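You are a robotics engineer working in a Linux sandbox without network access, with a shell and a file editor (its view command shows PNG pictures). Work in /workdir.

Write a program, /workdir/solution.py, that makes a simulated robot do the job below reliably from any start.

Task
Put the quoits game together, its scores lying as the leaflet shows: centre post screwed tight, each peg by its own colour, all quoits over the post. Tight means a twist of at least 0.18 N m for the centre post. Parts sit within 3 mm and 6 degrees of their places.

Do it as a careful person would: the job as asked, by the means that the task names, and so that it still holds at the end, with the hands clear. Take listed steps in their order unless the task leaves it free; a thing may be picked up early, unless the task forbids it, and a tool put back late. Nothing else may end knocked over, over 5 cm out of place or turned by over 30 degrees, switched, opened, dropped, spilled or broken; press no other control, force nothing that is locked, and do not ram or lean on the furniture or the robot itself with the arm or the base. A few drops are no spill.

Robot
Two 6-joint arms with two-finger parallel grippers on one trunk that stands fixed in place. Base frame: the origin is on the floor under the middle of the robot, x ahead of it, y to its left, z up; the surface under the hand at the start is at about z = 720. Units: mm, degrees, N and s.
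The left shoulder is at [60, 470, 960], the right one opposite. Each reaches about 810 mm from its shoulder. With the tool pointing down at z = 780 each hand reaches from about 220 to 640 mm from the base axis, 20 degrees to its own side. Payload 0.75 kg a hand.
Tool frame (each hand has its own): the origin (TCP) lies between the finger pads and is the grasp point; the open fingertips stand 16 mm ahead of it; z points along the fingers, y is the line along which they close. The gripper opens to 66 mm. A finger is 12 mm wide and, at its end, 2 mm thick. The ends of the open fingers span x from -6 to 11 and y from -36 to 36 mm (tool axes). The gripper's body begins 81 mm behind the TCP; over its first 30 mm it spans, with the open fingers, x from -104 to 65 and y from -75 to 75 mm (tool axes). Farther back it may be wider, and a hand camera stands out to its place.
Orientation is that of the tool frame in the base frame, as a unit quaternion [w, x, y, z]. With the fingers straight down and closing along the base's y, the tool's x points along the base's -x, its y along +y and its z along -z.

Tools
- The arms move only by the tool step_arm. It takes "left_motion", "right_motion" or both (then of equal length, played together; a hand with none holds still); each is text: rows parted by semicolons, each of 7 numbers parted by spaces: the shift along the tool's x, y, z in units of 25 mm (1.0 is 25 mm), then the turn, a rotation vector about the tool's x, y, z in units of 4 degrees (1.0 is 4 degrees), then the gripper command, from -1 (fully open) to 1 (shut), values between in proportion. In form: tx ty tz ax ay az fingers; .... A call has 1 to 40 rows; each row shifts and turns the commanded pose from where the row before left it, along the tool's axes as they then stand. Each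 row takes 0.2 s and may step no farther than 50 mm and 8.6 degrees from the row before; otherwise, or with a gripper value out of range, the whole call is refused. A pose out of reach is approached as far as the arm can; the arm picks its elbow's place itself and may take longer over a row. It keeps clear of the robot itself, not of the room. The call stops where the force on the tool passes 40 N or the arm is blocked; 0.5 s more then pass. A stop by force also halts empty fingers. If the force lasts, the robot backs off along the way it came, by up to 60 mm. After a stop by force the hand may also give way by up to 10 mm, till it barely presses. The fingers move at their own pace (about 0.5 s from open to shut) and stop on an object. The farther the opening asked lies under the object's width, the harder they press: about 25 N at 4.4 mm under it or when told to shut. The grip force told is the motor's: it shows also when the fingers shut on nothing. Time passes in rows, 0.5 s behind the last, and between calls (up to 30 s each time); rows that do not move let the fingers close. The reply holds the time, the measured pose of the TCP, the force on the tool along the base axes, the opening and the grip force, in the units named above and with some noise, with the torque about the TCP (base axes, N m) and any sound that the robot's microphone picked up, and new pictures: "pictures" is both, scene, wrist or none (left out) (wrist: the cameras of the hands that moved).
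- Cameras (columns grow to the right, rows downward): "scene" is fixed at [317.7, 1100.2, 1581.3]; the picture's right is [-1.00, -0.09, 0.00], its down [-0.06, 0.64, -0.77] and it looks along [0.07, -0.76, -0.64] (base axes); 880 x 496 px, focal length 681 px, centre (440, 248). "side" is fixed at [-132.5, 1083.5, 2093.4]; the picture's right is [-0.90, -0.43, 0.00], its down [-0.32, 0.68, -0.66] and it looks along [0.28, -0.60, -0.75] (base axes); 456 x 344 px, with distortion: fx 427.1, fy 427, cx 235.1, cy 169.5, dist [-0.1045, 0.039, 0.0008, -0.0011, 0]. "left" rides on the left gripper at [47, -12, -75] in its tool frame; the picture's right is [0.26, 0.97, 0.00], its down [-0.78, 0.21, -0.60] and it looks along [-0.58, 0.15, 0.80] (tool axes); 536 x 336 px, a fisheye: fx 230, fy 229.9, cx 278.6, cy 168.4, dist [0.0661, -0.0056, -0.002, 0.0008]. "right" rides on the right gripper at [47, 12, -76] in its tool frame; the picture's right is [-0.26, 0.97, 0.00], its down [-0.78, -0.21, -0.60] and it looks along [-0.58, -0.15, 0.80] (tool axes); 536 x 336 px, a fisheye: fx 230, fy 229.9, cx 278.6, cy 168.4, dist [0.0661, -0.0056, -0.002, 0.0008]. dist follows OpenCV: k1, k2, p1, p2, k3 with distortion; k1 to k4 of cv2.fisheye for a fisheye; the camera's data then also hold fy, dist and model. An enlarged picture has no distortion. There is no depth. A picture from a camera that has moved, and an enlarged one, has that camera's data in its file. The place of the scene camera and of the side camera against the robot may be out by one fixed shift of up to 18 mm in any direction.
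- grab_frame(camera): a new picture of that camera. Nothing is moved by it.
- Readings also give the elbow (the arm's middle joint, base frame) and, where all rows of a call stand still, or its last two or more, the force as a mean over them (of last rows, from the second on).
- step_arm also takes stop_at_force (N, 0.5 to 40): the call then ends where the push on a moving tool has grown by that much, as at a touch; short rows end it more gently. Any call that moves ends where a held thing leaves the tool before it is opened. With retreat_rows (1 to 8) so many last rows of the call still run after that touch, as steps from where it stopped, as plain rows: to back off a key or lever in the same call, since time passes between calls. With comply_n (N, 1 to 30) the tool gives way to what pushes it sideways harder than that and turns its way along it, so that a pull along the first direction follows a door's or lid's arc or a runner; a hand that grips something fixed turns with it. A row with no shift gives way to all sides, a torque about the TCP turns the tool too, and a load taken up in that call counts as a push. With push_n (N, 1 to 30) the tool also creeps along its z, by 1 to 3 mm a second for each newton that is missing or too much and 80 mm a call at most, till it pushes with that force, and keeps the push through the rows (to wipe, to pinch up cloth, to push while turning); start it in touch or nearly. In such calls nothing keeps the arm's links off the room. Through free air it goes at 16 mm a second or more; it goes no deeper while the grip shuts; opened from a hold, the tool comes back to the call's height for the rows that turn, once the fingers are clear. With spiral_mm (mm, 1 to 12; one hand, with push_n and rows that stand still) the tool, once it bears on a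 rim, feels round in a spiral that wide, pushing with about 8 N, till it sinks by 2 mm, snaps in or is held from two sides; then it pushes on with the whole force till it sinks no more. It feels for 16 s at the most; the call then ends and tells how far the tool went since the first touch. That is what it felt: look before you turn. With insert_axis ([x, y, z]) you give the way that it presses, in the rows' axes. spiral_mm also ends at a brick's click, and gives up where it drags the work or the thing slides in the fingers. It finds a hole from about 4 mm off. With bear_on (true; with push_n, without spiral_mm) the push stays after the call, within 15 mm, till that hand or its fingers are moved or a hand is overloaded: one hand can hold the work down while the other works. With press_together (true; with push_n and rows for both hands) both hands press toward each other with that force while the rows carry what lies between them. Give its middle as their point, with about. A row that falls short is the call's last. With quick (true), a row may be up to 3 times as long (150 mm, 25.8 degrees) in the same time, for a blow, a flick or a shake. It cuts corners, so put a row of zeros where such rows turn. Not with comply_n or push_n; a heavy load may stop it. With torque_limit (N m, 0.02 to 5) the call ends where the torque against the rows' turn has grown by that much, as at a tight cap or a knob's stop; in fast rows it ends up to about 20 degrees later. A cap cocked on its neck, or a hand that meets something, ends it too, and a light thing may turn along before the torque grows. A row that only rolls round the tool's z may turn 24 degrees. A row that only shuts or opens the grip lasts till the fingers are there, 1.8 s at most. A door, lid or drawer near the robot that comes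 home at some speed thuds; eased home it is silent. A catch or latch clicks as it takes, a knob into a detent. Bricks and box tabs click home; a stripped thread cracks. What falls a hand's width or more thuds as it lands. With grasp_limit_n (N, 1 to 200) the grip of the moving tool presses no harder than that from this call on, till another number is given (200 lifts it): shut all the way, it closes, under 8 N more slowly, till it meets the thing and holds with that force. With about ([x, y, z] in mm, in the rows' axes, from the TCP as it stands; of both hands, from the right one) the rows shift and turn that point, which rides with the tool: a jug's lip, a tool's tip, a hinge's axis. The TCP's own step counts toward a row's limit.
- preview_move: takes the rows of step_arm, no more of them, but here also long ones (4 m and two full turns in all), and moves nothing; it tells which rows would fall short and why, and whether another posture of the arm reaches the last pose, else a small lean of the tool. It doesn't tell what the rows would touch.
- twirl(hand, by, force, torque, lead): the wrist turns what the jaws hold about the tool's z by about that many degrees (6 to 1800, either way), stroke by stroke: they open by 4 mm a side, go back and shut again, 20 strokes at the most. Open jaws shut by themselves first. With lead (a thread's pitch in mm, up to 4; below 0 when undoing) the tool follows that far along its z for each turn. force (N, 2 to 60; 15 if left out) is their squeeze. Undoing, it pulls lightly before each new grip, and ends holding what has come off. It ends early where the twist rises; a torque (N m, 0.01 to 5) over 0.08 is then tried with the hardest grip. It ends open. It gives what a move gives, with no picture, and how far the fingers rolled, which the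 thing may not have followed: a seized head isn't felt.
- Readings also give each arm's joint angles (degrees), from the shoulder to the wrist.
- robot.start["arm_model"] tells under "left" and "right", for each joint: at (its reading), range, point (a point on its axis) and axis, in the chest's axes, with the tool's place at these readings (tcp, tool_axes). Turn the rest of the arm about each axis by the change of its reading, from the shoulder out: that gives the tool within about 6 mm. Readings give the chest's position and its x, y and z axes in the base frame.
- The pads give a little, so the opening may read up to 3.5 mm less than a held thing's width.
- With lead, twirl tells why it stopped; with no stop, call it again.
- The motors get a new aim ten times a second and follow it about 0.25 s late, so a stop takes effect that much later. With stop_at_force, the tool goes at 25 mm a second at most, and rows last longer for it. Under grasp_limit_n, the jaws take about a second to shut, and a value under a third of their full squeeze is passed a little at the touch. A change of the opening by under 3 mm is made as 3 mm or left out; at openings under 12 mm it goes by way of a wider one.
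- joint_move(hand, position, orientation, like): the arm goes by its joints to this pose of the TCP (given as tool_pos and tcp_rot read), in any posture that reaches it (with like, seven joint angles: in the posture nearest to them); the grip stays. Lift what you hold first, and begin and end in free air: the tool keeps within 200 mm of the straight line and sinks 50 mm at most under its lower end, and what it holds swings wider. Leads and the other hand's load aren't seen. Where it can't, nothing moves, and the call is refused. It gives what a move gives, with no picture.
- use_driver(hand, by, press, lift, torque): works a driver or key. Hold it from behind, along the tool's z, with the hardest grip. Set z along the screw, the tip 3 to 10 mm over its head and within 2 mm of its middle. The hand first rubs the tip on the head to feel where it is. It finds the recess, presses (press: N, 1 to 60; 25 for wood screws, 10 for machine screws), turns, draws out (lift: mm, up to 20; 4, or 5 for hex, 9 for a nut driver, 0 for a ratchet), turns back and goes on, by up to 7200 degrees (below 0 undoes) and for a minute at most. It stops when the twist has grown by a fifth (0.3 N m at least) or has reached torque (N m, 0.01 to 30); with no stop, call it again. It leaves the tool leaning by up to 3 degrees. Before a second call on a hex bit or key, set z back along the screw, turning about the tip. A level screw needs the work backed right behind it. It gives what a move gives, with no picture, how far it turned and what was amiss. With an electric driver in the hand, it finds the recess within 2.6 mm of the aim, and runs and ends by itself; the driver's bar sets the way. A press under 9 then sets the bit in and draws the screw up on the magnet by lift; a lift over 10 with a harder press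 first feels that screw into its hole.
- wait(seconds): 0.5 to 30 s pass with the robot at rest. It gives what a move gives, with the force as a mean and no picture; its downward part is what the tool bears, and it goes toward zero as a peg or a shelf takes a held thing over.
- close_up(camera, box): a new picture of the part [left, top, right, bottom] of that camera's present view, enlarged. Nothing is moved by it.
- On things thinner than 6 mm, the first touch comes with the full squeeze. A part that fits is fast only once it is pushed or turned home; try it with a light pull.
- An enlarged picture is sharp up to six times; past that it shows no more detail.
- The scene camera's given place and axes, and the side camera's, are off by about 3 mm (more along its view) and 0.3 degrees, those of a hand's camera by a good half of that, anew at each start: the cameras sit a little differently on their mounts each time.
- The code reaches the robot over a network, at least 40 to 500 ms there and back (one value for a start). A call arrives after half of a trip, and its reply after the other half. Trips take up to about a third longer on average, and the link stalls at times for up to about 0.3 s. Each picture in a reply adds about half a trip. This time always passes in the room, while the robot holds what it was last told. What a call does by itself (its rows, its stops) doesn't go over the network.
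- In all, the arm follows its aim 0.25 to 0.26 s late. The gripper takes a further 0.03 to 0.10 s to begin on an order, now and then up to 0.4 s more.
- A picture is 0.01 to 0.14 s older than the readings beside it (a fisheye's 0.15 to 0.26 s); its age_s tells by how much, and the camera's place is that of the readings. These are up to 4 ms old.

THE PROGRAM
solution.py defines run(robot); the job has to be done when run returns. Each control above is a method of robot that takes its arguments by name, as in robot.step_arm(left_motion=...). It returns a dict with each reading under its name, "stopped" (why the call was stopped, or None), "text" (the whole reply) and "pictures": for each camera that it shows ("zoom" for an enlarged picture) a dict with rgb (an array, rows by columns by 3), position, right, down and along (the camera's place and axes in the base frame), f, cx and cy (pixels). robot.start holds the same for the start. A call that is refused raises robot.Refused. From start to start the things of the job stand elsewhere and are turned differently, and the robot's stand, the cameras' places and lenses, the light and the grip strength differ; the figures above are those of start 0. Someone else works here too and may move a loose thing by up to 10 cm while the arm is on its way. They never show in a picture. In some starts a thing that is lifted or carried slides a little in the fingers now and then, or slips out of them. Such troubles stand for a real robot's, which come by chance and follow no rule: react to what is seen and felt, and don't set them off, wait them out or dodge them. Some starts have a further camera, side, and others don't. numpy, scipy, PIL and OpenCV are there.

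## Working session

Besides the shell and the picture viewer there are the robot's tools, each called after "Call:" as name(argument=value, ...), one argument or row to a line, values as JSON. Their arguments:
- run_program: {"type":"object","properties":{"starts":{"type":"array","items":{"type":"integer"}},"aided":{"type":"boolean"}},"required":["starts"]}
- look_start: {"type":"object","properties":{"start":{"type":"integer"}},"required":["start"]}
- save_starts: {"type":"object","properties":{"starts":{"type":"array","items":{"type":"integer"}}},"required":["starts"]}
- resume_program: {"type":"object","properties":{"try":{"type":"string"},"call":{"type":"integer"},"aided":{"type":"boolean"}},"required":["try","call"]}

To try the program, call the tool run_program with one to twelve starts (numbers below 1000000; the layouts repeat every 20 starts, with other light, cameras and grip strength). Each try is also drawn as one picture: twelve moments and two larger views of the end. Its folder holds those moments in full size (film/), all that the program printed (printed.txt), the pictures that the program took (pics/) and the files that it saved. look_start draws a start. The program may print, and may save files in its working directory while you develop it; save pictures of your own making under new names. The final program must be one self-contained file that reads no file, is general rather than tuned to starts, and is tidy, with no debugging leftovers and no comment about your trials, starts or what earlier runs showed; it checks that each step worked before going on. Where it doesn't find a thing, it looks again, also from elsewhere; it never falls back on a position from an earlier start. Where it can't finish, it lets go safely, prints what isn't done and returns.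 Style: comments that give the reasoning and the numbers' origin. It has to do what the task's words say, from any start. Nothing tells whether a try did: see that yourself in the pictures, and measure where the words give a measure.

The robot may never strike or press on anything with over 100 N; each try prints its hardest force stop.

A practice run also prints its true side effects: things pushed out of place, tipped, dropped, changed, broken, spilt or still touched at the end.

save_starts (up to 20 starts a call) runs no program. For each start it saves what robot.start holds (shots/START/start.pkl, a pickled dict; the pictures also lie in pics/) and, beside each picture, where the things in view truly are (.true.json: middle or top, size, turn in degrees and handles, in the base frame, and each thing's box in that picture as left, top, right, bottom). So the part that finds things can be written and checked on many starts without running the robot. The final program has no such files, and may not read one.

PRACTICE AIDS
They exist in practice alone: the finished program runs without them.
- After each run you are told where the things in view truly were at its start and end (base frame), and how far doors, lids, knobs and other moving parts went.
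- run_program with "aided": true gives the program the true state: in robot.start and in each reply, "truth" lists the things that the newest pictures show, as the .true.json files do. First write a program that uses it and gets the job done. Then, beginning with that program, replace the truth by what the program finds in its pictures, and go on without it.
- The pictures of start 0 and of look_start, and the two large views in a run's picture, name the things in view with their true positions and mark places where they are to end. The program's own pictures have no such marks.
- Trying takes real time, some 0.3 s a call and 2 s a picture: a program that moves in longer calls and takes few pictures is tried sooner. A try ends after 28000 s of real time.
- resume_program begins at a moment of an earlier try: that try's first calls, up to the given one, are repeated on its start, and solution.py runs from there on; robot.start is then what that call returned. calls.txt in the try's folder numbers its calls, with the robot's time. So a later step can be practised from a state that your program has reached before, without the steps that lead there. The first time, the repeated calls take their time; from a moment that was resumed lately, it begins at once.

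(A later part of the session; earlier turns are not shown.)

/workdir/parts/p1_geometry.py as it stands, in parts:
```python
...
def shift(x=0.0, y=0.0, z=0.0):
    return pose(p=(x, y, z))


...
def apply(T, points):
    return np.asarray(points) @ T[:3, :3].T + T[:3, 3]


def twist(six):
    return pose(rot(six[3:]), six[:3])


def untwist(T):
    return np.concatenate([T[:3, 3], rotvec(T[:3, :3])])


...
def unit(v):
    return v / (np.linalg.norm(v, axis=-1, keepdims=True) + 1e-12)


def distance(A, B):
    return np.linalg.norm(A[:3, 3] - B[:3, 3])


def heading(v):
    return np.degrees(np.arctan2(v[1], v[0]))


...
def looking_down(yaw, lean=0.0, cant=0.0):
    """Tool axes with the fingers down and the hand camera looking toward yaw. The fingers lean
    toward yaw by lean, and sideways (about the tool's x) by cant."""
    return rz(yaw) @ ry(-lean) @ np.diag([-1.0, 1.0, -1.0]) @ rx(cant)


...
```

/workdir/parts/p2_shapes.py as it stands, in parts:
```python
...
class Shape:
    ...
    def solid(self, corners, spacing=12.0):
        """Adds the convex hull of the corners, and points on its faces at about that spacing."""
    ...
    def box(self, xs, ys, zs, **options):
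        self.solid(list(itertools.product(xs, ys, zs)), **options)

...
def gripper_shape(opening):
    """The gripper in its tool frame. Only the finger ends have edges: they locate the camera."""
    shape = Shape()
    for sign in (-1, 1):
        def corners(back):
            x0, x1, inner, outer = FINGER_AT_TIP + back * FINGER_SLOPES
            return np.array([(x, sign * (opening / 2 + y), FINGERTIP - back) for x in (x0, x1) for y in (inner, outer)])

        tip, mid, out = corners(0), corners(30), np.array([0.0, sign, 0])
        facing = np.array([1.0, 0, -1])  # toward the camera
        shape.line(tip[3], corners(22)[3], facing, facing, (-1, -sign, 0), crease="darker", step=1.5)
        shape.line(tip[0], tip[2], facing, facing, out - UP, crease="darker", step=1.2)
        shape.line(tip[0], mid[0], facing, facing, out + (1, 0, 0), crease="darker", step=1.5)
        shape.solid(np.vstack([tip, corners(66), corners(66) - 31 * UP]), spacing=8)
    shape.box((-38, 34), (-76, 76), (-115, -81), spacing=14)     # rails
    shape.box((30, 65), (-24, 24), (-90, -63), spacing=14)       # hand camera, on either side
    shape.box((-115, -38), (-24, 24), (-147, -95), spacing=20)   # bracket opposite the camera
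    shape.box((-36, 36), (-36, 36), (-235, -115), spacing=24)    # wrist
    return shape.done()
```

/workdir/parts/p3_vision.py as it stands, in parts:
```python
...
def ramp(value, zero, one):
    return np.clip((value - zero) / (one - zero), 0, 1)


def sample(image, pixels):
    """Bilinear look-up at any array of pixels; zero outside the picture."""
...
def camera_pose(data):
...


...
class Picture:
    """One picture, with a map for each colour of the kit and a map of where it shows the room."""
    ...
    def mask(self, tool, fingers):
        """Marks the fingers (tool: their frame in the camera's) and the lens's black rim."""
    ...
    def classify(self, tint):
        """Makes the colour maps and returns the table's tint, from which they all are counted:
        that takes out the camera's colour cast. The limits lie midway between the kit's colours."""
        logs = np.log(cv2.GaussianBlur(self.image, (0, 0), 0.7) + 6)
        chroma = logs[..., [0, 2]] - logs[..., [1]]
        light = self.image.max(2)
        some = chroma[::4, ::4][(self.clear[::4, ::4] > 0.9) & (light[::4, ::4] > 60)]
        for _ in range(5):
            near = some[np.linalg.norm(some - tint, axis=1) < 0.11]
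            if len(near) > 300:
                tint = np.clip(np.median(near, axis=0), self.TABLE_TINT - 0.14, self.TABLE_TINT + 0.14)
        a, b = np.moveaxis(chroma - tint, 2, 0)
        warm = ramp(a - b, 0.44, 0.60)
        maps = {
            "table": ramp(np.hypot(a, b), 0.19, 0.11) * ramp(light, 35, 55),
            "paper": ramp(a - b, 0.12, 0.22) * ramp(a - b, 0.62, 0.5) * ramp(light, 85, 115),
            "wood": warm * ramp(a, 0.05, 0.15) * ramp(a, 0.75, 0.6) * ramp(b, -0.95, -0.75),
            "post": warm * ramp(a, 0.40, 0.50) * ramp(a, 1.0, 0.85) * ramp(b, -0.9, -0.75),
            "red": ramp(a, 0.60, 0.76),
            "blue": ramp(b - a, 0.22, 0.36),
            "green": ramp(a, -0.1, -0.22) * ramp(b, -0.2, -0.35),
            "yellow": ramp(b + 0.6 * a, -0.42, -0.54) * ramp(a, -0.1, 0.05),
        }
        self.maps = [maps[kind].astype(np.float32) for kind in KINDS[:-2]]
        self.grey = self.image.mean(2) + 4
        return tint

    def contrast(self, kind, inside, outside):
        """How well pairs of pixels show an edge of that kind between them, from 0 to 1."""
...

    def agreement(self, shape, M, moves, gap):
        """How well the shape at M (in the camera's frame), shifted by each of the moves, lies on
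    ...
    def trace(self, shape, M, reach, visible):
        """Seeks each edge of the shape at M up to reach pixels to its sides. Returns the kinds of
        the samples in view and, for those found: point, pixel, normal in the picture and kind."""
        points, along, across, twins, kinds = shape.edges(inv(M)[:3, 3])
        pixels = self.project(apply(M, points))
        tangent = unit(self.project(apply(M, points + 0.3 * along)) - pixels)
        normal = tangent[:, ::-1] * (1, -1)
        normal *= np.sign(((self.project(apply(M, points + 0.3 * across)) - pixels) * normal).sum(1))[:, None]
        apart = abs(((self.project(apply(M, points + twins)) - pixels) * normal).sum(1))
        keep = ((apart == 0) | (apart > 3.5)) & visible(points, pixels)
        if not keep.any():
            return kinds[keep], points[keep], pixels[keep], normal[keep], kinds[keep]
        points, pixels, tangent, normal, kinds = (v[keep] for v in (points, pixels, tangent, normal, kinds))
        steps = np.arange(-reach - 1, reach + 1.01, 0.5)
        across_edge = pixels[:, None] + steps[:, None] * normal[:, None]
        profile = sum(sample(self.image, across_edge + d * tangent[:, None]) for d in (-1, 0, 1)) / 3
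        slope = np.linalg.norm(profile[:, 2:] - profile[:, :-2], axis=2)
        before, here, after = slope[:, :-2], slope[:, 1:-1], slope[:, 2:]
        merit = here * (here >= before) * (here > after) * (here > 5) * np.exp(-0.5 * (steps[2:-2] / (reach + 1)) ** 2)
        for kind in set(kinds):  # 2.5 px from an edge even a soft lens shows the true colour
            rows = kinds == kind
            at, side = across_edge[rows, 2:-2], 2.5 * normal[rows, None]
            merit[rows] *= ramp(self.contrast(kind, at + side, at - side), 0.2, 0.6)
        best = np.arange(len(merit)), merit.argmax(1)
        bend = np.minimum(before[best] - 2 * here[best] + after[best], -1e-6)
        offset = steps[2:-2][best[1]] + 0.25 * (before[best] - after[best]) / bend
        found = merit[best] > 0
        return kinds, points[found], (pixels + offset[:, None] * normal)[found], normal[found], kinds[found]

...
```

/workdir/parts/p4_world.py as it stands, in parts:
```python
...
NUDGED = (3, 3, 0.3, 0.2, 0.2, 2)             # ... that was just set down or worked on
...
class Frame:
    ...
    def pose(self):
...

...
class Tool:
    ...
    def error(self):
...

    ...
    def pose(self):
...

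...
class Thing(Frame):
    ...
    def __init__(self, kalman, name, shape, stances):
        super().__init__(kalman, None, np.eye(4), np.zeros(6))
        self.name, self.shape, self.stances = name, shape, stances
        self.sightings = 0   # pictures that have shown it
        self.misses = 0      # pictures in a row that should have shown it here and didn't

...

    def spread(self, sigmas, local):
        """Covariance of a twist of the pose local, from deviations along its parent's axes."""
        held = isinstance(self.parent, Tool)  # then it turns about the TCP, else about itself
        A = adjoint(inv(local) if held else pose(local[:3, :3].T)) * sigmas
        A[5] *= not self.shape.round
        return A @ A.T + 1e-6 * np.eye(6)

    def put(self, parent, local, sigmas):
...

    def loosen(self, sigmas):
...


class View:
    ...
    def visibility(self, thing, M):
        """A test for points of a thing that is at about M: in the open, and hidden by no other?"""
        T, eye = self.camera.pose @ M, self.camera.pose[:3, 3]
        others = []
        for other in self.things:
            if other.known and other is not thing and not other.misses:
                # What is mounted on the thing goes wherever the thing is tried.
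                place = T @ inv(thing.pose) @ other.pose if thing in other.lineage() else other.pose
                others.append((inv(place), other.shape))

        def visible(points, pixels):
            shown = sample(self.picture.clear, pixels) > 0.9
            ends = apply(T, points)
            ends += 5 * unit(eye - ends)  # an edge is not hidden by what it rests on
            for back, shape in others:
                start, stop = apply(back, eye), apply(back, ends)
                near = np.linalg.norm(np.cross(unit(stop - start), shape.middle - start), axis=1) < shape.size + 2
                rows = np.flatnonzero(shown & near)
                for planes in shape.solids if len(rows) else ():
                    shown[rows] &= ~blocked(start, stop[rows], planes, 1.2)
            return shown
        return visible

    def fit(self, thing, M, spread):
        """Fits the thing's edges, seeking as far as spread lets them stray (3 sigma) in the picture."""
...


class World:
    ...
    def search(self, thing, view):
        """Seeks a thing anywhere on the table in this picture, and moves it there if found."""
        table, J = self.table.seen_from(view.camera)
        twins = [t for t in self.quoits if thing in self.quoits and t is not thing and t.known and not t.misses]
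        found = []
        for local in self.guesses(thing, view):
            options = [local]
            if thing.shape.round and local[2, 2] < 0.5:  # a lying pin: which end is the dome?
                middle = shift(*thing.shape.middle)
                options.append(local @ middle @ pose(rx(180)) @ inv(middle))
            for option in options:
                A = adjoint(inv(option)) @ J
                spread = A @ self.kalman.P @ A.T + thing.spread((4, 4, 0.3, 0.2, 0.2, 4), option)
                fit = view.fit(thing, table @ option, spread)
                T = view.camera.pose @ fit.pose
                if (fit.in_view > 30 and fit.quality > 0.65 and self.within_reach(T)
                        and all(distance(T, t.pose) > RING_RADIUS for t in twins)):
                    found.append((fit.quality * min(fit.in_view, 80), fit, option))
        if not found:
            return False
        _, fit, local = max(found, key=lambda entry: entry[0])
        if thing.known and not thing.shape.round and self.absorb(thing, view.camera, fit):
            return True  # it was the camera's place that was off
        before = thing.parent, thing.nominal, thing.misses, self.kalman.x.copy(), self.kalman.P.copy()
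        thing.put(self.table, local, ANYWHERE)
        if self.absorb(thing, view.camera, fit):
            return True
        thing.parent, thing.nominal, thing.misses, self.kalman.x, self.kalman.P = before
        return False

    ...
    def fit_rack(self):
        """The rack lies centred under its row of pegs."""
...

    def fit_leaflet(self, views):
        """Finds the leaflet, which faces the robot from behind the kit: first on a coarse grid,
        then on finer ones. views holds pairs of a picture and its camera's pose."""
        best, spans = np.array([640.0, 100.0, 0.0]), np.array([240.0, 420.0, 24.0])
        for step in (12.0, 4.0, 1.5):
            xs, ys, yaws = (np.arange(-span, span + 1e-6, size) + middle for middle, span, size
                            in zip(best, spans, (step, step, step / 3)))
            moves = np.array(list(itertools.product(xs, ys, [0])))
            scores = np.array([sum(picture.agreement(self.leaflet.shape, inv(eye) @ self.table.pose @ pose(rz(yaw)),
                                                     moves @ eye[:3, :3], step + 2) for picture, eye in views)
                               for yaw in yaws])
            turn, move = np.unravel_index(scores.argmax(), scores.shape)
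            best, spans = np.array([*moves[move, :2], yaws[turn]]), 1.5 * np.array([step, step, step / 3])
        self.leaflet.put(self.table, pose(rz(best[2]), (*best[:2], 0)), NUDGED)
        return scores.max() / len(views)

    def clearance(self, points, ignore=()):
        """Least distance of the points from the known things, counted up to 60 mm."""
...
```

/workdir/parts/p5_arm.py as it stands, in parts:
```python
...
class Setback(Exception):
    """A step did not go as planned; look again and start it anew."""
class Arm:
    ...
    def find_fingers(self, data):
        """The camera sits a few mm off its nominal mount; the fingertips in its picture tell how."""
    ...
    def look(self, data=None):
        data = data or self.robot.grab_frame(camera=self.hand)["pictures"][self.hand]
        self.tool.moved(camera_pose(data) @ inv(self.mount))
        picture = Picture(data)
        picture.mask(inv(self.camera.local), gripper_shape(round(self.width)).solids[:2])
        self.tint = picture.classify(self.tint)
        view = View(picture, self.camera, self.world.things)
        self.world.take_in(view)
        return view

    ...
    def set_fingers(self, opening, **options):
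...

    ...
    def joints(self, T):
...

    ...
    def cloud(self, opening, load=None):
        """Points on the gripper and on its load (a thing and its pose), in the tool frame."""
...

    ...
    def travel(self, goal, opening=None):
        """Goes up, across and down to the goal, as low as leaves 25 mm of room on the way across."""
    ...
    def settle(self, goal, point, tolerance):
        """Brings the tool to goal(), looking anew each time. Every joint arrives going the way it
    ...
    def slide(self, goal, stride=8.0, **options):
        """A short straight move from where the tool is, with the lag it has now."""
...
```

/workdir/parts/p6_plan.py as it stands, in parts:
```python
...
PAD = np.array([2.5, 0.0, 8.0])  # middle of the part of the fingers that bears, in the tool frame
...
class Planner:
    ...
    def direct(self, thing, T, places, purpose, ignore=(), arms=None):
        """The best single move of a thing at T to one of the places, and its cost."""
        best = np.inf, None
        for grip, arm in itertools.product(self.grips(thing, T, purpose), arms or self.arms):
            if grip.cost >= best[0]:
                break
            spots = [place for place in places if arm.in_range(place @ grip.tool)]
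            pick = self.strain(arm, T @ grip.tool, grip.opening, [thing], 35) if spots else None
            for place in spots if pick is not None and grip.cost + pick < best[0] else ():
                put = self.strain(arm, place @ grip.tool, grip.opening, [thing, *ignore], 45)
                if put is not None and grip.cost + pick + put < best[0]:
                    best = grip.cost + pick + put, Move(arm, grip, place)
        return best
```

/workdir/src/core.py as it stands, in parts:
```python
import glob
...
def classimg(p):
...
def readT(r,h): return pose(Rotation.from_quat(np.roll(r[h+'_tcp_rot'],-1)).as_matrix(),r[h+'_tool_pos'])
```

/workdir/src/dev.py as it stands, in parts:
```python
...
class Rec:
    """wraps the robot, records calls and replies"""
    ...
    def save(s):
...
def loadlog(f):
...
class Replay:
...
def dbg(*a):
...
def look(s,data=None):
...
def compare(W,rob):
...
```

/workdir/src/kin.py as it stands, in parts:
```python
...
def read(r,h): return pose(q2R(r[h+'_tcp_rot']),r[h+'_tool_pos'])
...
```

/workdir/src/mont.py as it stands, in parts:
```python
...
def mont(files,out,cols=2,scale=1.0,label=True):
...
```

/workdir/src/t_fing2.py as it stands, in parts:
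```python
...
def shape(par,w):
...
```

View /workdir/v/a.png

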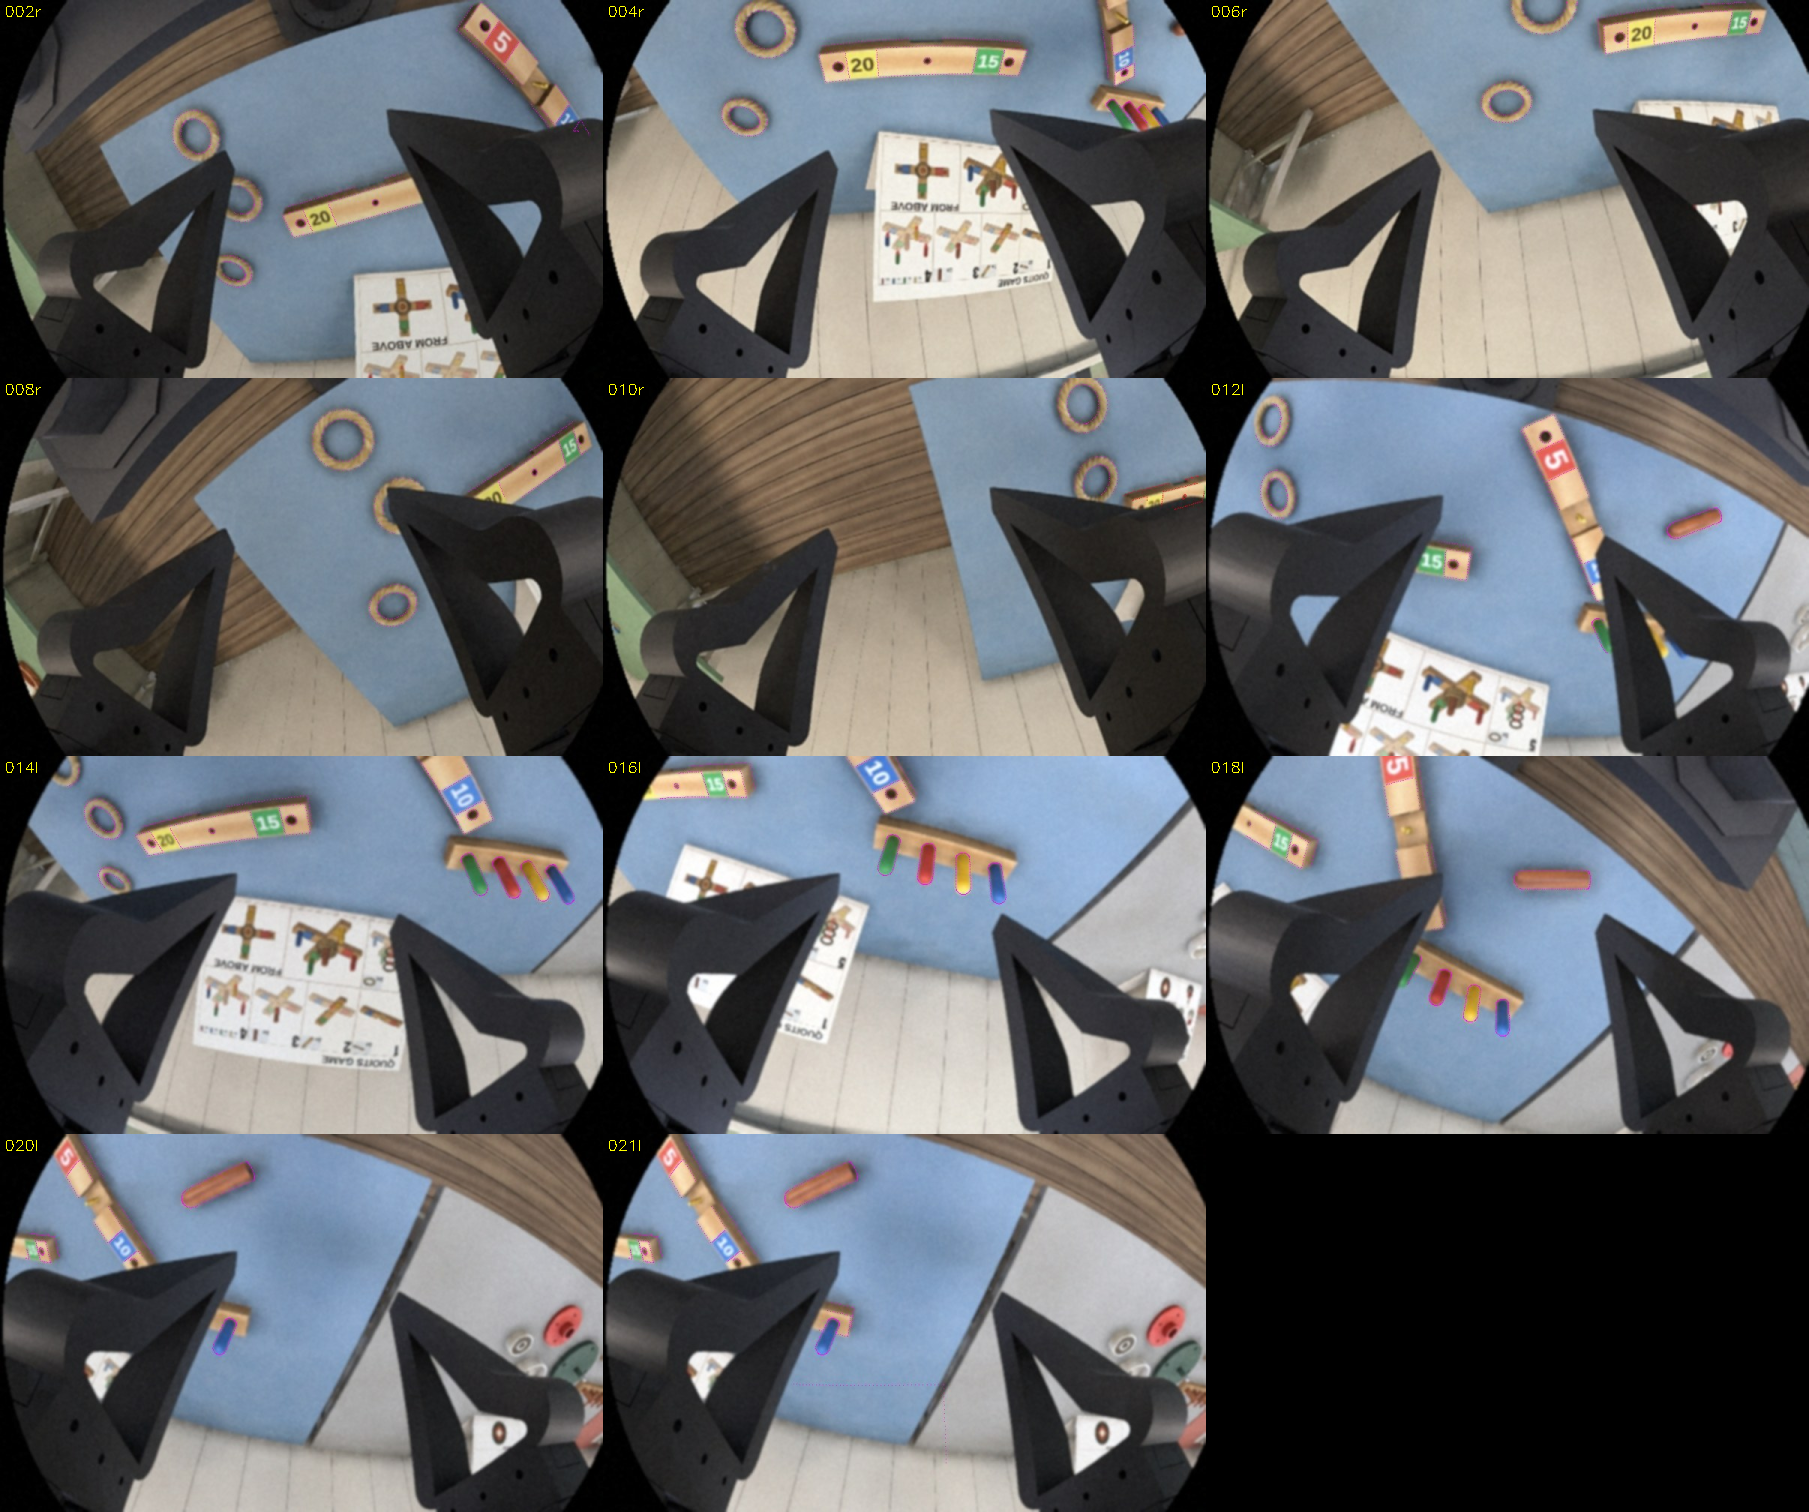

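```bash
cd /workdir && cat > src/t_cls.py <<'E'
import sys; sys.path.insert(0,'/workdir/src')
from dev import *
import mont
ims=[]
for a in sys.argv[1:]:
    f,n=a.split(':'); L=loadlog('/workdir/runs/%s/log.pkl'%f); st=L[0][2]; n=int(n); h=L[n][1]['camera']; d=L[n][2]['pictures'][h]
    w=[r[h+'_width'] for _,_,r in L[:n] if isinstance(r,dict) and h+'_width' in r][-1]
    p=Picture(d); M=inv(camera_pose(st['pictures'][h]))@readT(st,h)
    f=Picture(st['pictures'][h]); f.classify(Picture.TABLE_TINT); M=f.fit(gripper_shape(66),M,np.diag([2.5]*3+[.2]*3)**2,lambda P,px:np.ones(len(P),bool),(9,4,2,2)).pose
    p.mask(M,gripper_shape(round(w)).solids[:4]); print(p.classify(Picture.TABLE_TINT))
    im=p.image[...,::-1].astype('u1').copy(); im[abs(p.clear-.5)<.45]=(0,0,255)
    ims+=[im,classimg(p)]
mont.mont(ims,'/workdir/v/a.png',4,0.9)
E
python - <<'E'
s=open('/workdir/parts/p2_shapes.py').read()
s=s.replace("""        shape.solid(np.vstack([tip, corners(66), corners(66) - 31 * UP]), spacing=8)
""","""        shape.solid(np.vstack([tip, corners(62)]), spacing=8)
        shape.box((-24, 22), sign * (opening / 2 + np.array([6, 46])), (-81, -46))  # its root
""")
open('/workdir/parts/p2_shapes.py','w').write(s)
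s=open('/workdir/parts/p5_arm.py').read()
s=s.replace("solids[:2]","solids[:4]")
open('/workdir/parts/p5_arm.py','w').write(s)
s=open('/workdir/parts/p4_world.py').read()
s=s.replace("""            moves = np.array(list(itertools.product(xs, ys, [0])))
            scores = np.array([sum(picture.agreement(self.leaflet.shape, inv(eye) @ self.table.pose @ pose(rz(yaw)),
                                                     moves @ eye[:3, :3], step + 2) for picture, eye in views)
                               for yaw in yaws])
            turn, move = np.unravel_index(scores.argmax(), scores.shape)
            best, spans = np.array([*moves[move, :2], yaws[turn]]), 1.5 * np.array([step, step, step / 3])
""","""            spots, middle = np.array(list(itertools.product(xs, ys, [0]))), np.array([*best[:2], 0])
            scores = np.array([sum(picture.agreement(self.leaflet.shape, inv(eye) @ self.table.pose @ pose(rz(yaw), middle),
                                                     (spots - middle) @ eye[:3, :3], step + 2) for picture, eye in views)
                               for yaw in yaws])
            turn, spot = np.unravel_index(scores.argmax(), scores.shape)
            best, spans = np.array([*spots[spot, :2], yaws[turn]]), 1.5 * np.array([step, step, step / 3])
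""")
open('/workdir/parts/p4_world.py','w').write(s)
E
python src/t_cls.py 006_start12:8 006_start12:14 006_start12:16 006_start12:20 006_start0:14 006_start0:10
```

```text
[-0.14  0.06]
[-0.08  0.02]
[-0.09  0.02]
[-0.09  0.03]
[-0.17  0.17]
[-0.14  0.11]
```

View /workdir/v/a.png

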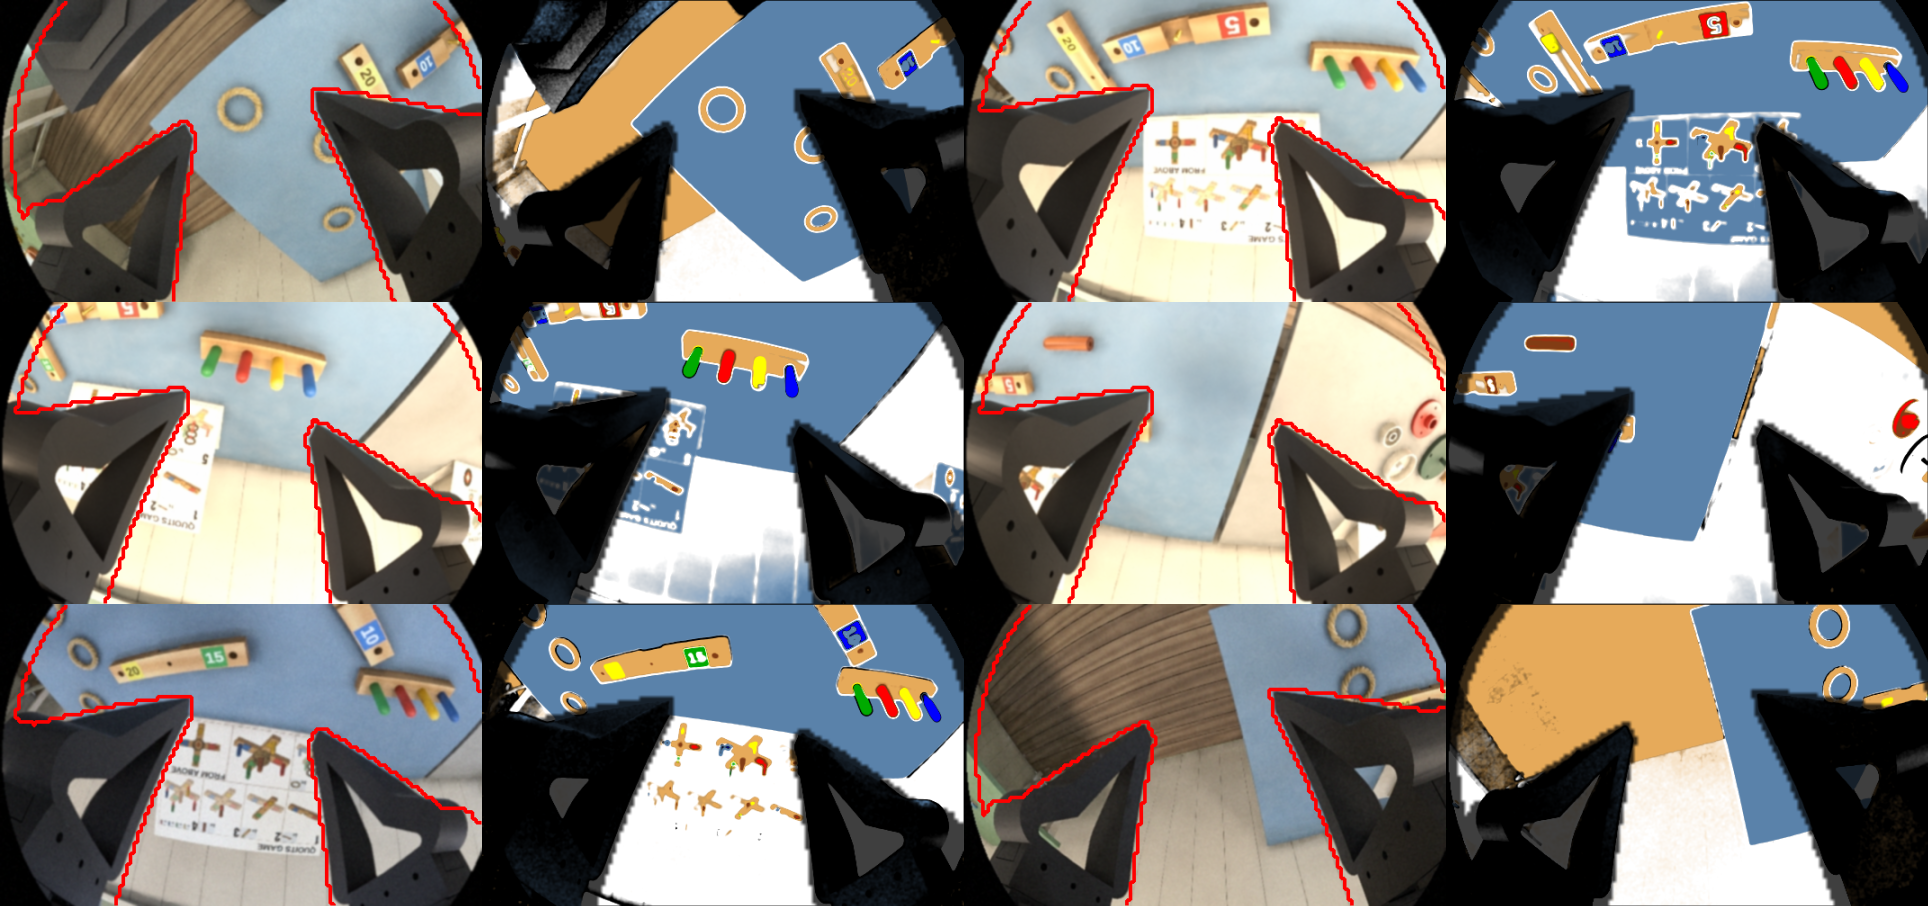

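```bash
cd /workdir && python - <<'E'
s=open('parts/p3_vision.py').read()
s=s.replace("""        a, b = np.moveaxis(chroma - tint, 2, 0)
        warm = ramp(a - b, 0.44, 0.60)
""","""        self.chroma = (chroma - tint).astype(np.float32)
        a, b = np.moveaxis(self.chroma, 2, 0)
        glare, white = ramp(light, 215, 250), ramp(self.image.min(2), 215, 238)
        warm = ramp(a - b + 0.24 * glare, 0.44, 0.60) * (1 - white)  # colours pale as they clip
""")
s=s.replace("""ramp(light, 35, 55),""","""ramp(light, 35, 55) * (1 - white),""")
s=s.replace("""            "paper": ramp(a - b, 0.12, 0.22) * ramp(a - b, 0.62, 0.5) * ramp(light, 85, 115),""",
"""            "paper": np.maximum(ramp(a - b, 0.12, 0.22) * ramp(a - b, 0.62, 0.5) * ramp(light, 85, 115), white),""")
s=s.replace("""warm * ramp(a, 0.05, 0.15)""","""warm * ramp(a + 0.1 * glare, 0.05, 0.15)""")
s=s.replace("""            merit[rows] *= ramp(self.contrast(kind, at + side, at - side), 0.2, 0.6)
""","""            fitting = ramp(self.contrast(kind, at + side, at - side), 0.2, 0.6)
            if KINDS[kind] in COLOURS and not shape.round:  # a glossy label may show only a faint tinge
                change = np.linalg.norm(sample(self.chroma, at + side) - sample(self.chroma, at - side), axis=2)
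                fitting = np.maximum(fitting, 0.25 * ramp(change, 0.05, 0.12))
            merit[rows] *= fitting
""")
open('parts/p3_vision.py','w').write(s)
s=open('parts/p4_world.py').read()
s=s.replace("""        self.name, self.shape, self.stances = name, shape, stances
""","""        self.name, self.shape, self.stances = name, shape, stances
        self.wooden = KINDS.index("wood") in shape.samples[:, 18]
""")
s=s.replace("others.append((inv(place), other.shape))","others.append((inv(place), other))")
s=s.replace("""            ends = apply(T, points)
            ends += 5 * unit(eye - ends)  # an edge is not hidden by what it rests on
            for back, shape in others:
                start, stop = apply(back, eye), apply(back, ends)
""","""            ends = apply(T, points)
            for back, other in others:
                # An edge is not hidden by what it rests on, but wood doesn't show before wood.
                beyond, shape = 150 if thing.wooden and other.wooden else -5, other.shape
                start, stop = apply(back, eye), apply(back, ends + beyond * unit(ends - eye))
""")
open('parts/p4_world.py','w').write(s)

s=open('parts/p6_plan.py').read()
s=s.replace("            if grip.cost >= best[0]:\n","            if grip.cost + 0.7 >= best[0]:  # no later grip can be much better\n")
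s+='''
    def relayed(self, thing, places, purpose, ignore=()):
        """The next move toward one of the places: straight there, or else to a spot on the table
        from where another grip or the other arm gets it there."""
        cost, move = self.direct(thing, thing.pose, places, purpose, ignore)
        best, found = (cost, move), 0
        if cost > 9:  # as bad as handling it twice
            between = (thing.pose[:3, 3] + places[0][:3, 3]) / 2
            for variants in self.spots(thing, thing.resting(), between)[:40]:
                for T in variants[:1] if thing.upright() else variants:
                    first, move = self.direct(thing, thing.pose, variants if thing.upright() else [T], "carry")
                    total = first + 5 + (self.direct(thing, T, places, purpose, ignore)[0] if move else np.inf)
                    found += total < np.inf
                    if total < best[0]:
                        best = total, move
                if found > 8:
                    break
        return best[1]

    def mark_area(self):
        """The table reaches at least as far as the things that were found on it, and its edges
        run square to the leaflet and the rack."""
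        world = self.world
        axes = rz(np.mean([heading(world.leaflet.local[:, 0]), heading(world.rack.local[:, 0]) % 180 - 90]))[:2, :2]
        feet = np.vstack([apply(t.pose, t.shape.cloud)[:, :2] for t in world.things if t.known])
        low, high = (feet @ axes).min(0), (feet @ axes).max(0)
        self.area = lambda points: np.minimum(points[..., :2] @ axes - low, high - points[..., :2] @ axes).min(-1)

    def cross_lines(self, T):
        """Points along the middle lines of both bars, for a lower bar at T."""
        along = np.linspace(-BAR_HALF + 10, BAR_HALF - 10, 14)[:, None]
        return apply(T, np.vstack([along * (1, 0, 0), along * (0, 1, 0)]) + 12 * UP)

    def gap_to_cross(self, T, points):
        return np.linalg.norm(self.cross_lines(T)[:, None, :2] - points[:, :2], axis=2).min() - BAR_WIDTH / 2

    def in_the_way(self, T, moving):
        """The loose things that a cross at T would come too near."""
        world = self.world
        loose = [world.post, *world.quoits] + [world.upper] * moving
        return [t for t in loose if t.parent is world.table and self.gap_to_cross(T, apply(t.pose, t.shape.cloud)) < 14]

    def spots(self, thing, stance, near):
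        """Free places on the table, the nearest to a point first; each a list of turned variants."""
        world, found = self.world, []
        site = world.lower.pose if world.upper.parent is world.lower else self.site
        grid = np.array(list(itertools.product(range(270, 640, 30), range(-330, 520, 30), [0])))
        upright = thing.shape.round and stance[2, 2] > 0.7
        for point in grid[np.argsort(np.linalg.norm((grid - near)[:, :2], axis=1))]:
            variants = []
            for yaw in range(0, 360, 30):
                T = pose(rz(yaw)) @ stance
                T = world.table.pose @ shift(*(point - apply(T, thing.shape.middle) * (1, 1, 0))) @ T
                points = apply(T, thing.shape.cloud[::3])
                if (upright and variants) or (
                        self.area(points).min() > 0 and world.clearance(points, [thing]) > 24
                        and (site is None or thing is world.lower or self.gap_to_cross(site, points) > 24)):
                    variants.append(T)
                elif upright:
                    break
            found += [variants] * bool(variants)
            if len(found) >= 60:
                break
        return found

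    def sites(self):
        """Poses for the lower bar, the best first. The arm by the rack must reach all four holes
        with its fingers down, and the other arm should get to the post with the quoits."""
        world = self.world
        near, far = sorted((arm.kinematics for arm in self.arms),
                           key=lambda k: np.linalg.norm(k.shoulder - world.rack.pose[:3, 3]))
        loose = [t for t in world.kit if t not in world.pegs.values()]
        grid = itertools.product(range(320, 580, 20), range(-60, 340, 20), range(0, 90, 15))
        rated = []
        for T in [world.lower.pose] + [world.table.pose @ pose(rz(yaw), (x, y, 0)) for x, y, yaw in grid]:
            moving = T is not None and distance(T, world.lower.pose) > 0
            holes = apply(T, [(HOLE_AT, 0, 0), (-HOLE_AT, 0, 0), (0, HOLE_AT, 0), (0, -HOLE_AT, 0)])
            farthest = np.linalg.norm((holes - near.shoulder)[:, :2], axis=1).max()
            if farthest > near.stretch + 10 or holes[:, 0].min() < 250 or self.area(holes).min() < 0:
                continue
            room = world.clearance(self.cross_lines(T), loose) - BAR_WIDTH / 2
            if room < 15:
                continue
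            across = np.linalg.norm((T[:3, 3] - far.shoulder)[:2])
            cost = (3 * moving + 8 * ramp(farthest, near.stretch - 60, near.stretch + 10)
                    + 4 * ramp(holes[:, 0].min(), 285, 250) + 4 * ramp(room, 38, 15)
                    + 5 * ramp(across, far.stretch + 10, far.stretch + 80) + 2 * len(self.in_the_way(T, moving)))
            rated.append((cost, moving, T))
        return sorted(rated, key=lambda entry: entry[0])
'''
s=s.replace("T is not None and distance","distance")
open('parts/p6_plan.py','w').write(s)
s=open('parts/p4_world.py').read()
s=s.replace('''    def spread(self''','''    def upright(self):
        return self.shape.round and self.pose[2, 2] > 0.7

    def resting(self):
        """The stance nearest to how it lies now."""
        return max(self.stances, key=lambda stance: stance[2, :3] @ self.pose[2, :3])

    def spread(self''')
open('parts/p4_world.py','w').write(s)
E
cat > parts/p7_job.py <<'E'
# ---------------------------------------------------------------------------------------------
# Handling the parts.
# ---------------------------------------------------------------------------------------------

class Hands:
    """Looking for things, taking them and setting them down, with either arm."""

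    IN_HAND = (1.5, 0.4, 1.5, 1.0, 3.0, 1.0)  # the pads fix y and the turns about x and z

    def __init__(self, robot):
        self.robot, self.world = robot, World()
        self.arms = [Arm(robot, self.world, hand) for hand in ("left", "right")]
        self.planner = Planner(self.world, self.arms)

    def park(self, arm):
        if not arm.parked:
            arm.travel(pose(looking_down(0), (300, np.sign(arm.kinematics.shoulder[1]) * 540, 1000)))
            arm.parked = True

    def free(self, arm):
        """Gets the other arm out of this arm's way."""
        for other in self.arms:
            if other is not arm:
                self.park(other)

    def sweep(self, arm, stations):
        """Pictures from above; stations are x, y (toward the arm's side), yaw and lean."""
        side, views = np.sign(arm.kinematics.shoulder[1]), []
        for x, y, yaw, lean in stations:
            arm.travel(pose(looking_down(side * yaw, lean), (x, side * y, 1000)), FULL_OPENING)
            views.append((arm.look().picture, arm.camera.pose))
        self.park(arm)
        return views

    def survey(self):
        world, views = self.world, []
        for arm in self.arms:
            arm.find_fingers(self.robot.start["pictures"][arm.hand])
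            arm.look(self.robot.start["pictures"][arm.hand])
        for arm in self.arms[::-1]:
            views += self.sweep(arm, [(330, 100, 0, -12), (370, 120, -20, 22), (370, 330, 0, 22), (330, 340, 20, -12)])
        dbg("leaflet", world.fit_leaflet(views), world.leaflet.pose[:3, 3], heading(world.leaflet.pose[:, 0]))
        world.fit_rack()
        self.planner.mark_area()

    def take(self, thing, move):
        arm, grip = move.arm, move.grip
        planned = thing.pose @ grip.tool

        def goal(height=0.0):
            T = thing.pose @ grip.tool
            if thing.misses or distance(T, planned) > 15 or np.linalg.norm(untwist(inv(T) @ planned)[3:]) > 8:
                raise Setback("the %s is not where it was" % thing.name)
            return shift(z=height) @ T

        dbg("TAKE", thing.name, arm.hand, grip.cost, untwist(grip.tool), arm.joints(planned))
        self.free(arm)
        arm.travel(goal(100), FULL_OPENING)
        arm.look()
        arm.opening = grip.opening
        arm.slide(goal(32), 15)
        arm.look()
        arm.settle(lambda: goal(32), PAD, 0.8)
        arm.slide(goal())
        arm.look()
        offset, _ = arm.error(goal(), PAD)
        # The closing fingers centre the thing; along x and z it stays where it is.
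        slip = untwist(inv(arm.pose) @ thing.pose @ grip.tool) * (1, 0, 1, 0, 1, 0)
        arm.set_fingers(0)
        dbg("closed", arm.width, arm.reply[arm.hand + "_grip_force"], arm.reply["stopped"])
        thing.put(arm.tool, twist(slip) @ inv(grip.tool), self.IN_HAND)
        before = thing.local
        dbg("lift", arm.slide(shift(z=45) @ arm.pose), arm.width)
        thing.loosen(self.IN_HAND)
        arm.look()
        dbg("in hand", untwist(thing.local @ inv(before)))

    def hover(self, arm, thing, place, height, point, tolerance):
        """Brings the held thing to that height over place()."""
        def goal():
            return shift(z=height) @ place() @ inv(thing.local)

        arm.travel(shift(z=55) @ goal())
        thing.loosen(self.IN_HAND)
        arm.look()
        arm.slide(goal(), 15)
        arm.look()
        return arm.settle(goal, apply(thing.local, point), tolerance)

    def let_go(self, arm, thing, move, parent, local, sigmas):
        arm.set_fingers(move.grip.opening)
        thing.put(parent, local, sigmas)
        arm.slide(shift(z=70) @ arm.pose, 10)
        arm.look()

    def set_down(self, thing, move):
        arm, world = move.arm, self.world
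        local = inv(world.table.pose) @ move.place
        dbg("SET DOWN", thing.name, move.place[:3, 3], arm.joints(move.place @ move.grip.tool))
        self.hover(arm, thing, lambda: world.table.pose @ local, 18, (0, 0, 0), 1.5)
        dbg("down", arm.slide(shift(z=-2) @ world.table.pose @ local @ inv(thing.local), 4))
        arm.error(world.table.pose @ local @ inv(thing.local), apply(thing.local, (0, 0, 0)))
        self.let_go(arm, thing, move, world.table, local, NUDGED)

    def bring(self, thing, places, purpose, ignore=()):
        """Takes the thing in a grip that gets it to one of the places, by way of the table if need be."""
        for _ in range(3):
            options = places()
            move = self.planner.relayed(thing, options, purpose, ignore)
            if move is None:
                raise Setback("no arm can move the %s" % thing.name)
            self.take(thing, move)
            if any(move.place is place for place in options):
                return move
            self.set_down(thing, move)
        raise Setback("the %s doesn't get within reach" % thing.name)


class Job(Hands):
    def place_lower_bar(self):
        world, planner = self.world, self.planner
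        cost, moving, site = planner.sites()[0]
        dbg("site", cost, moving, site[:3, 3], heading(site[:, 0]))
        planner.site = site
        for thing in planner.in_the_way(site, moving):
            spots = [T for variants in planner.spots(thing, thing.resting(), thing.pose[:3, 3])[:8] for T in variants]
            self.set_down(thing, self.bring(thing, lambda: spots, "carry"))
        if moving:
            self.set_down(world.lower, self.bring(world.lower, lambda: [site @ pose(rz(a)) for a in (0, 90, 180, 270)], "carry"))
        planner.site = world.lower.pose

    def join_bars(self):
        lower, upper, seat = self.world.lower, self.world.upper, pose(rz(90))
        move = self.bring(upper, lambda: [lower.pose @ seat], "fit")
        arm = move.arm
        dbg("JOIN")
        self.hover(arm, upper, lambda: lower.pose @ seat, 44, (0, 0, 0), 0.5)
        for height in (30, 20, 10, -3):
            dbg("down", height, arm.slide(shift(z=height) @ lower.pose @ seat @ inv(upper.local), 4), arm.reply[arm.hand + "_contact_force"])
            arm.look()
            dbg("   at", untwist(inv(lower.pose @ seat) @ upper.pose))
        self.let_go(arm, upper, move, lower, seat, (1, 1, 5, 1, 2, 2))
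        dbg("seated", untwist(inv(seat) @ upper.local))
E
cat > solution.py <<'E'
import sys; sys.path.insert(0,'/workdir/src')
from dev import *
def run(robot):
    rob=Rec(robot)
    try: go(rob)
    finally: rob.save()
def go(rob):
    J=Job(rob); J.survey(); compare(J.world,rob)
    J.place_lower_bar()
    J.join_bars(); compare(J.world,rob)
E
cat > src/replay.py <<'E'
import sys,os; sys.path.insert(0,'/workdir'); sys.path.insert(0,'/workdir/src')
import dev, solution
f=os.path.abspath(sys.argv[1]); os.makedirs('/tmp/rp',exist_ok=True); os.chdir('/tmp/rp'); os.system('rm -rf ov')
rob=dev.Rec(dev.Replay(f+'/log.pkl'))
try: solution.go(rob)
except dev.Replay.End: pass
E
echo
```

```text
(no output)
```

Call:
run_program(
  starts=[0,12],
  aided=true,
)

```text
start 0: the program crashed; ended at 40 s after 26 calls; force stops 0; side effects: none; picture: runs/007_start0/film.png
truly, at the start (base frame, mm): lower cross bar middle [369.0, 209.0, 739.0], turned 39.0 degrees; upper cross bar middle [477.0, -68.0, 732.0], turned 92.0 degrees; red quoit peg middle [531.0, 349.0, 772.0], turned -91.0 degrees; blue quoit peg middle [532.0, 453.0, 772.0], turned -91.0 degrees; green quoit peg middle [530.0, 297.0, 772.0], turned -91.0 degrees; yellow quoit peg middle [531.0, 401.0, 772.0], turned -91.0 degrees; rope quoit middle [300.0, -295.0, 727.0], turned -121.0 degrees; rope quoit middle [420.0, -275.0, 727.0], turned -90.0 degrees; rope quoit middle [560.0, -363.0, 727.0], turned 111.0 degrees; centre post middle [328.0, 406.0, 733.0], turned 123.0 degrees
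truly, at the end (base frame, mm): lower cross bar middle [369.0, 209.0, 739.0], turned 39.0 degrees; upper cross bar middle [477.0, -68.0, 732.0], turned 92.0 degrees; red quoit peg middle [531.0, 349.0, 772.0], turned -91.0 degrees; blue quoit peg middle [532.0, 453.0, 772.0], turned -91.0 degrees; green quoit peg middle [530.0, 297.0, 772.0], turned -91.0 degrees; yellow quoit peg middle [531.0, 401.0, 772.0], turned -91.0 degrees; rope quoit middle [300.0, -295.0, 727.0], turned -121.0 degrees; rope quoit middle [420.0, -275.0, 727.0], turned -90.0 degrees; rope quoit middle [560.0, -363.0, 727.0], turned 111.0 degrees; centre post middle [328.0, 406.0, 733.0], turned 123.0 degrees
Traceback (most recent call last):
  File "solution.py", line 5, in run
    try: go(rob)
         ~~^^^^^
  File "solution.py", line 9, in go
    J.place_lower_bar()
    ~~~~~~~~~~~~~~~~~^^
  File "<string>", line 1442, in place_lower_bar
  File "<string>", line 1318, in sites
  File "<string>", line 1271, in in_the_way
TypeError: can't multiply sequence by non-int of type 'numpy.bool'

start 12: the program crashed; ended at 39 s after 26 calls; force stops 0; side effects: none; picture: runs/007_start12/film.png
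truly, at the start (base frame, mm): lower cross bar middle [447.0, 28.0, 739.0], turned -84.0 degrees; upper cross bar middle [507.0, -174.0, 732.0], turned 5.0 degrees; red quoit peg middle [490.0, 323.0, 772.0], turned -85.0 degrees; blue quoit peg middle [482.0, 427.0, 772.0], turned -85.0 degrees; green quoit peg middle [494.0, 272.0, 772.0], turned -85.0 degrees; yellow quoit peg middle [486.0, 375.0, 772.0], turned -85.0 degrees; rope quoit middle [355.0, -401.0, 727.0], turned 86.0 degrees; rope quoit middle [506.0, -289.0, 727.0], turned -72.0 degrees; rope quoit middle [699.0, -355.0, 727.0], turned -119.0 degrees; centre post middle [340.0, 274.0, 733.0], turned 94.0 degrees
truly, at the end (base frame, mm): lower cross bar middle [447.0, 28.0, 739.0], turned -84.0 degrees; upper cross bar middle [507.0, -174.0, 732.0], turned 5.0 degrees; red quoit peg middle [490.0, 323.0, 772.0], turned -85.0 degrees; blue quoit peg middle [482.0, 427.0, 772.0], turned -85.0 degrees; green quoit peg middle [494.0, 272.0, 772.0], turned -85.0 degrees; yellow quoit peg middle [486.0, 375.0, 772.0], turned -85.0 degrees; rope quoit middle [355.0, -401.0, 727.0], turned 86.0 degrees; rope quoit middle [506.0, -289.0, 727.0], turned -72.0 degrees; rope quoit middle [699.0, -355.0, 727.0], turned -119.0 degrees; centre post middle [340.0, 274.0, 733.0], turned 94.0 degrees
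Traceback (most recent call last):
  File "solution.py", line 5, in run
    try: go(rob)
         ~~^^^^^
  File "solution.py", line 9, in go
    J.place_lower_bar()
    ~~~~~~~~~~~~~~~~~^^
  File "<string>", line 1442, in place_lower_bar
  File "<string>", line 1318, in sites
  File "<string>", line 1271, in in_the_way
TypeError: can't multiply sequence by non-int of type 'numpy.bool'
```

```bash
cd /workdir && sed -i "s|^exec(''.join.*|for _f in sorted(glob.glob('/workdir/parts/p*.py')): exec(compile(open(_f).read(),_f,'exec'))|" src/core.py && sed -i 's/moving = distance(T, world.lower.pose) > 0/moving = bool(distance(T, world.lower.pose) > 0)/' parts/p6_plan.py && wc -l parts/*.py && for s in 0 12; do ( time python src/replay.py runs/007_start$s ) 2>&1 | grep -v -e '^$' -e user -e sys; grep -v -e cmp /tmp/rp/dbg.txt | tail -7; done
```

```text
  151 parts/p1_geometry.py
  228 parts/p2_shapes.py
  203 parts/p3_vision.py
  328 parts/p4_world.py
  232 parts/p5_arm.py
  178 parts/p6_plan.py
  143 parts/p7_job.py
 1463 total
replay ends at 27 step_arm
real	0m5.231s
  look 016l low:89/1.00 upp:64/1.00 gre:34/1.00 cen:120/0.96 q1:102/0.97 q2:74/0.97
  look 019l low:93/1.00 upp:281/0.89 red:92/1.00 FOUND-blu[524. 459. 772.] gre:92/1.00 yel:94/1.00 q1:114/0.96 q3:70/0.64
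  look 022l low:92/0.98 upp:176/0.98 red:92/1.00 blu:92/0.85 gre:92/0.97 yel:92/1.00
  look 025l low:95/1.00 upp:149/0.97 red:92/1.00 blu:92/0.84 yel:92/1.00 cen:103/1.00
leaflet 0.49 [669.   71.5 718.9] -11.67
site 8.0 True [400.   200.   718.82] 75.0
TAKE lower bar left 1.44 [-38.54   0.02  21.04 179.94   0.     0.18] [ 45.96  33.39 109.24   0.    37.37 -94.12]
replay ends at 27 step_arm
real	0m5.635s
  look 016l low:129/1.00 upp:62/0.83 gre:71/1.00 cen:120/1.00
  look 019l low:254/1.00 upp:166/0.91 red:92/0.89 FOUND-blu[478. 432. 771.] gre:92/1.00 yel:92/0.90 q1:114/0.95 q2:38/0.97
  look 022l low:97/0.99 upp:124/0.85 red:92/1.00 blu:92/0.80 gre:92/1.00 yel:92/0.88 q3:75/0.64
  look 025l low:178/0.99 red:92/1.00 blu:92/0.91 yel:92/1.00 cen:120/0.94
leaflet 0.49 [656.5   94.   718.16] 2.0
site 8.34 True [400.   180.   718.13] 0.0
TAKE lower bar left 1.44 [-38.49   0.    21.29 179.99  -0.    -0.04] [ 46.54  57.78  58.1   -0.    64.13 142.66]
```

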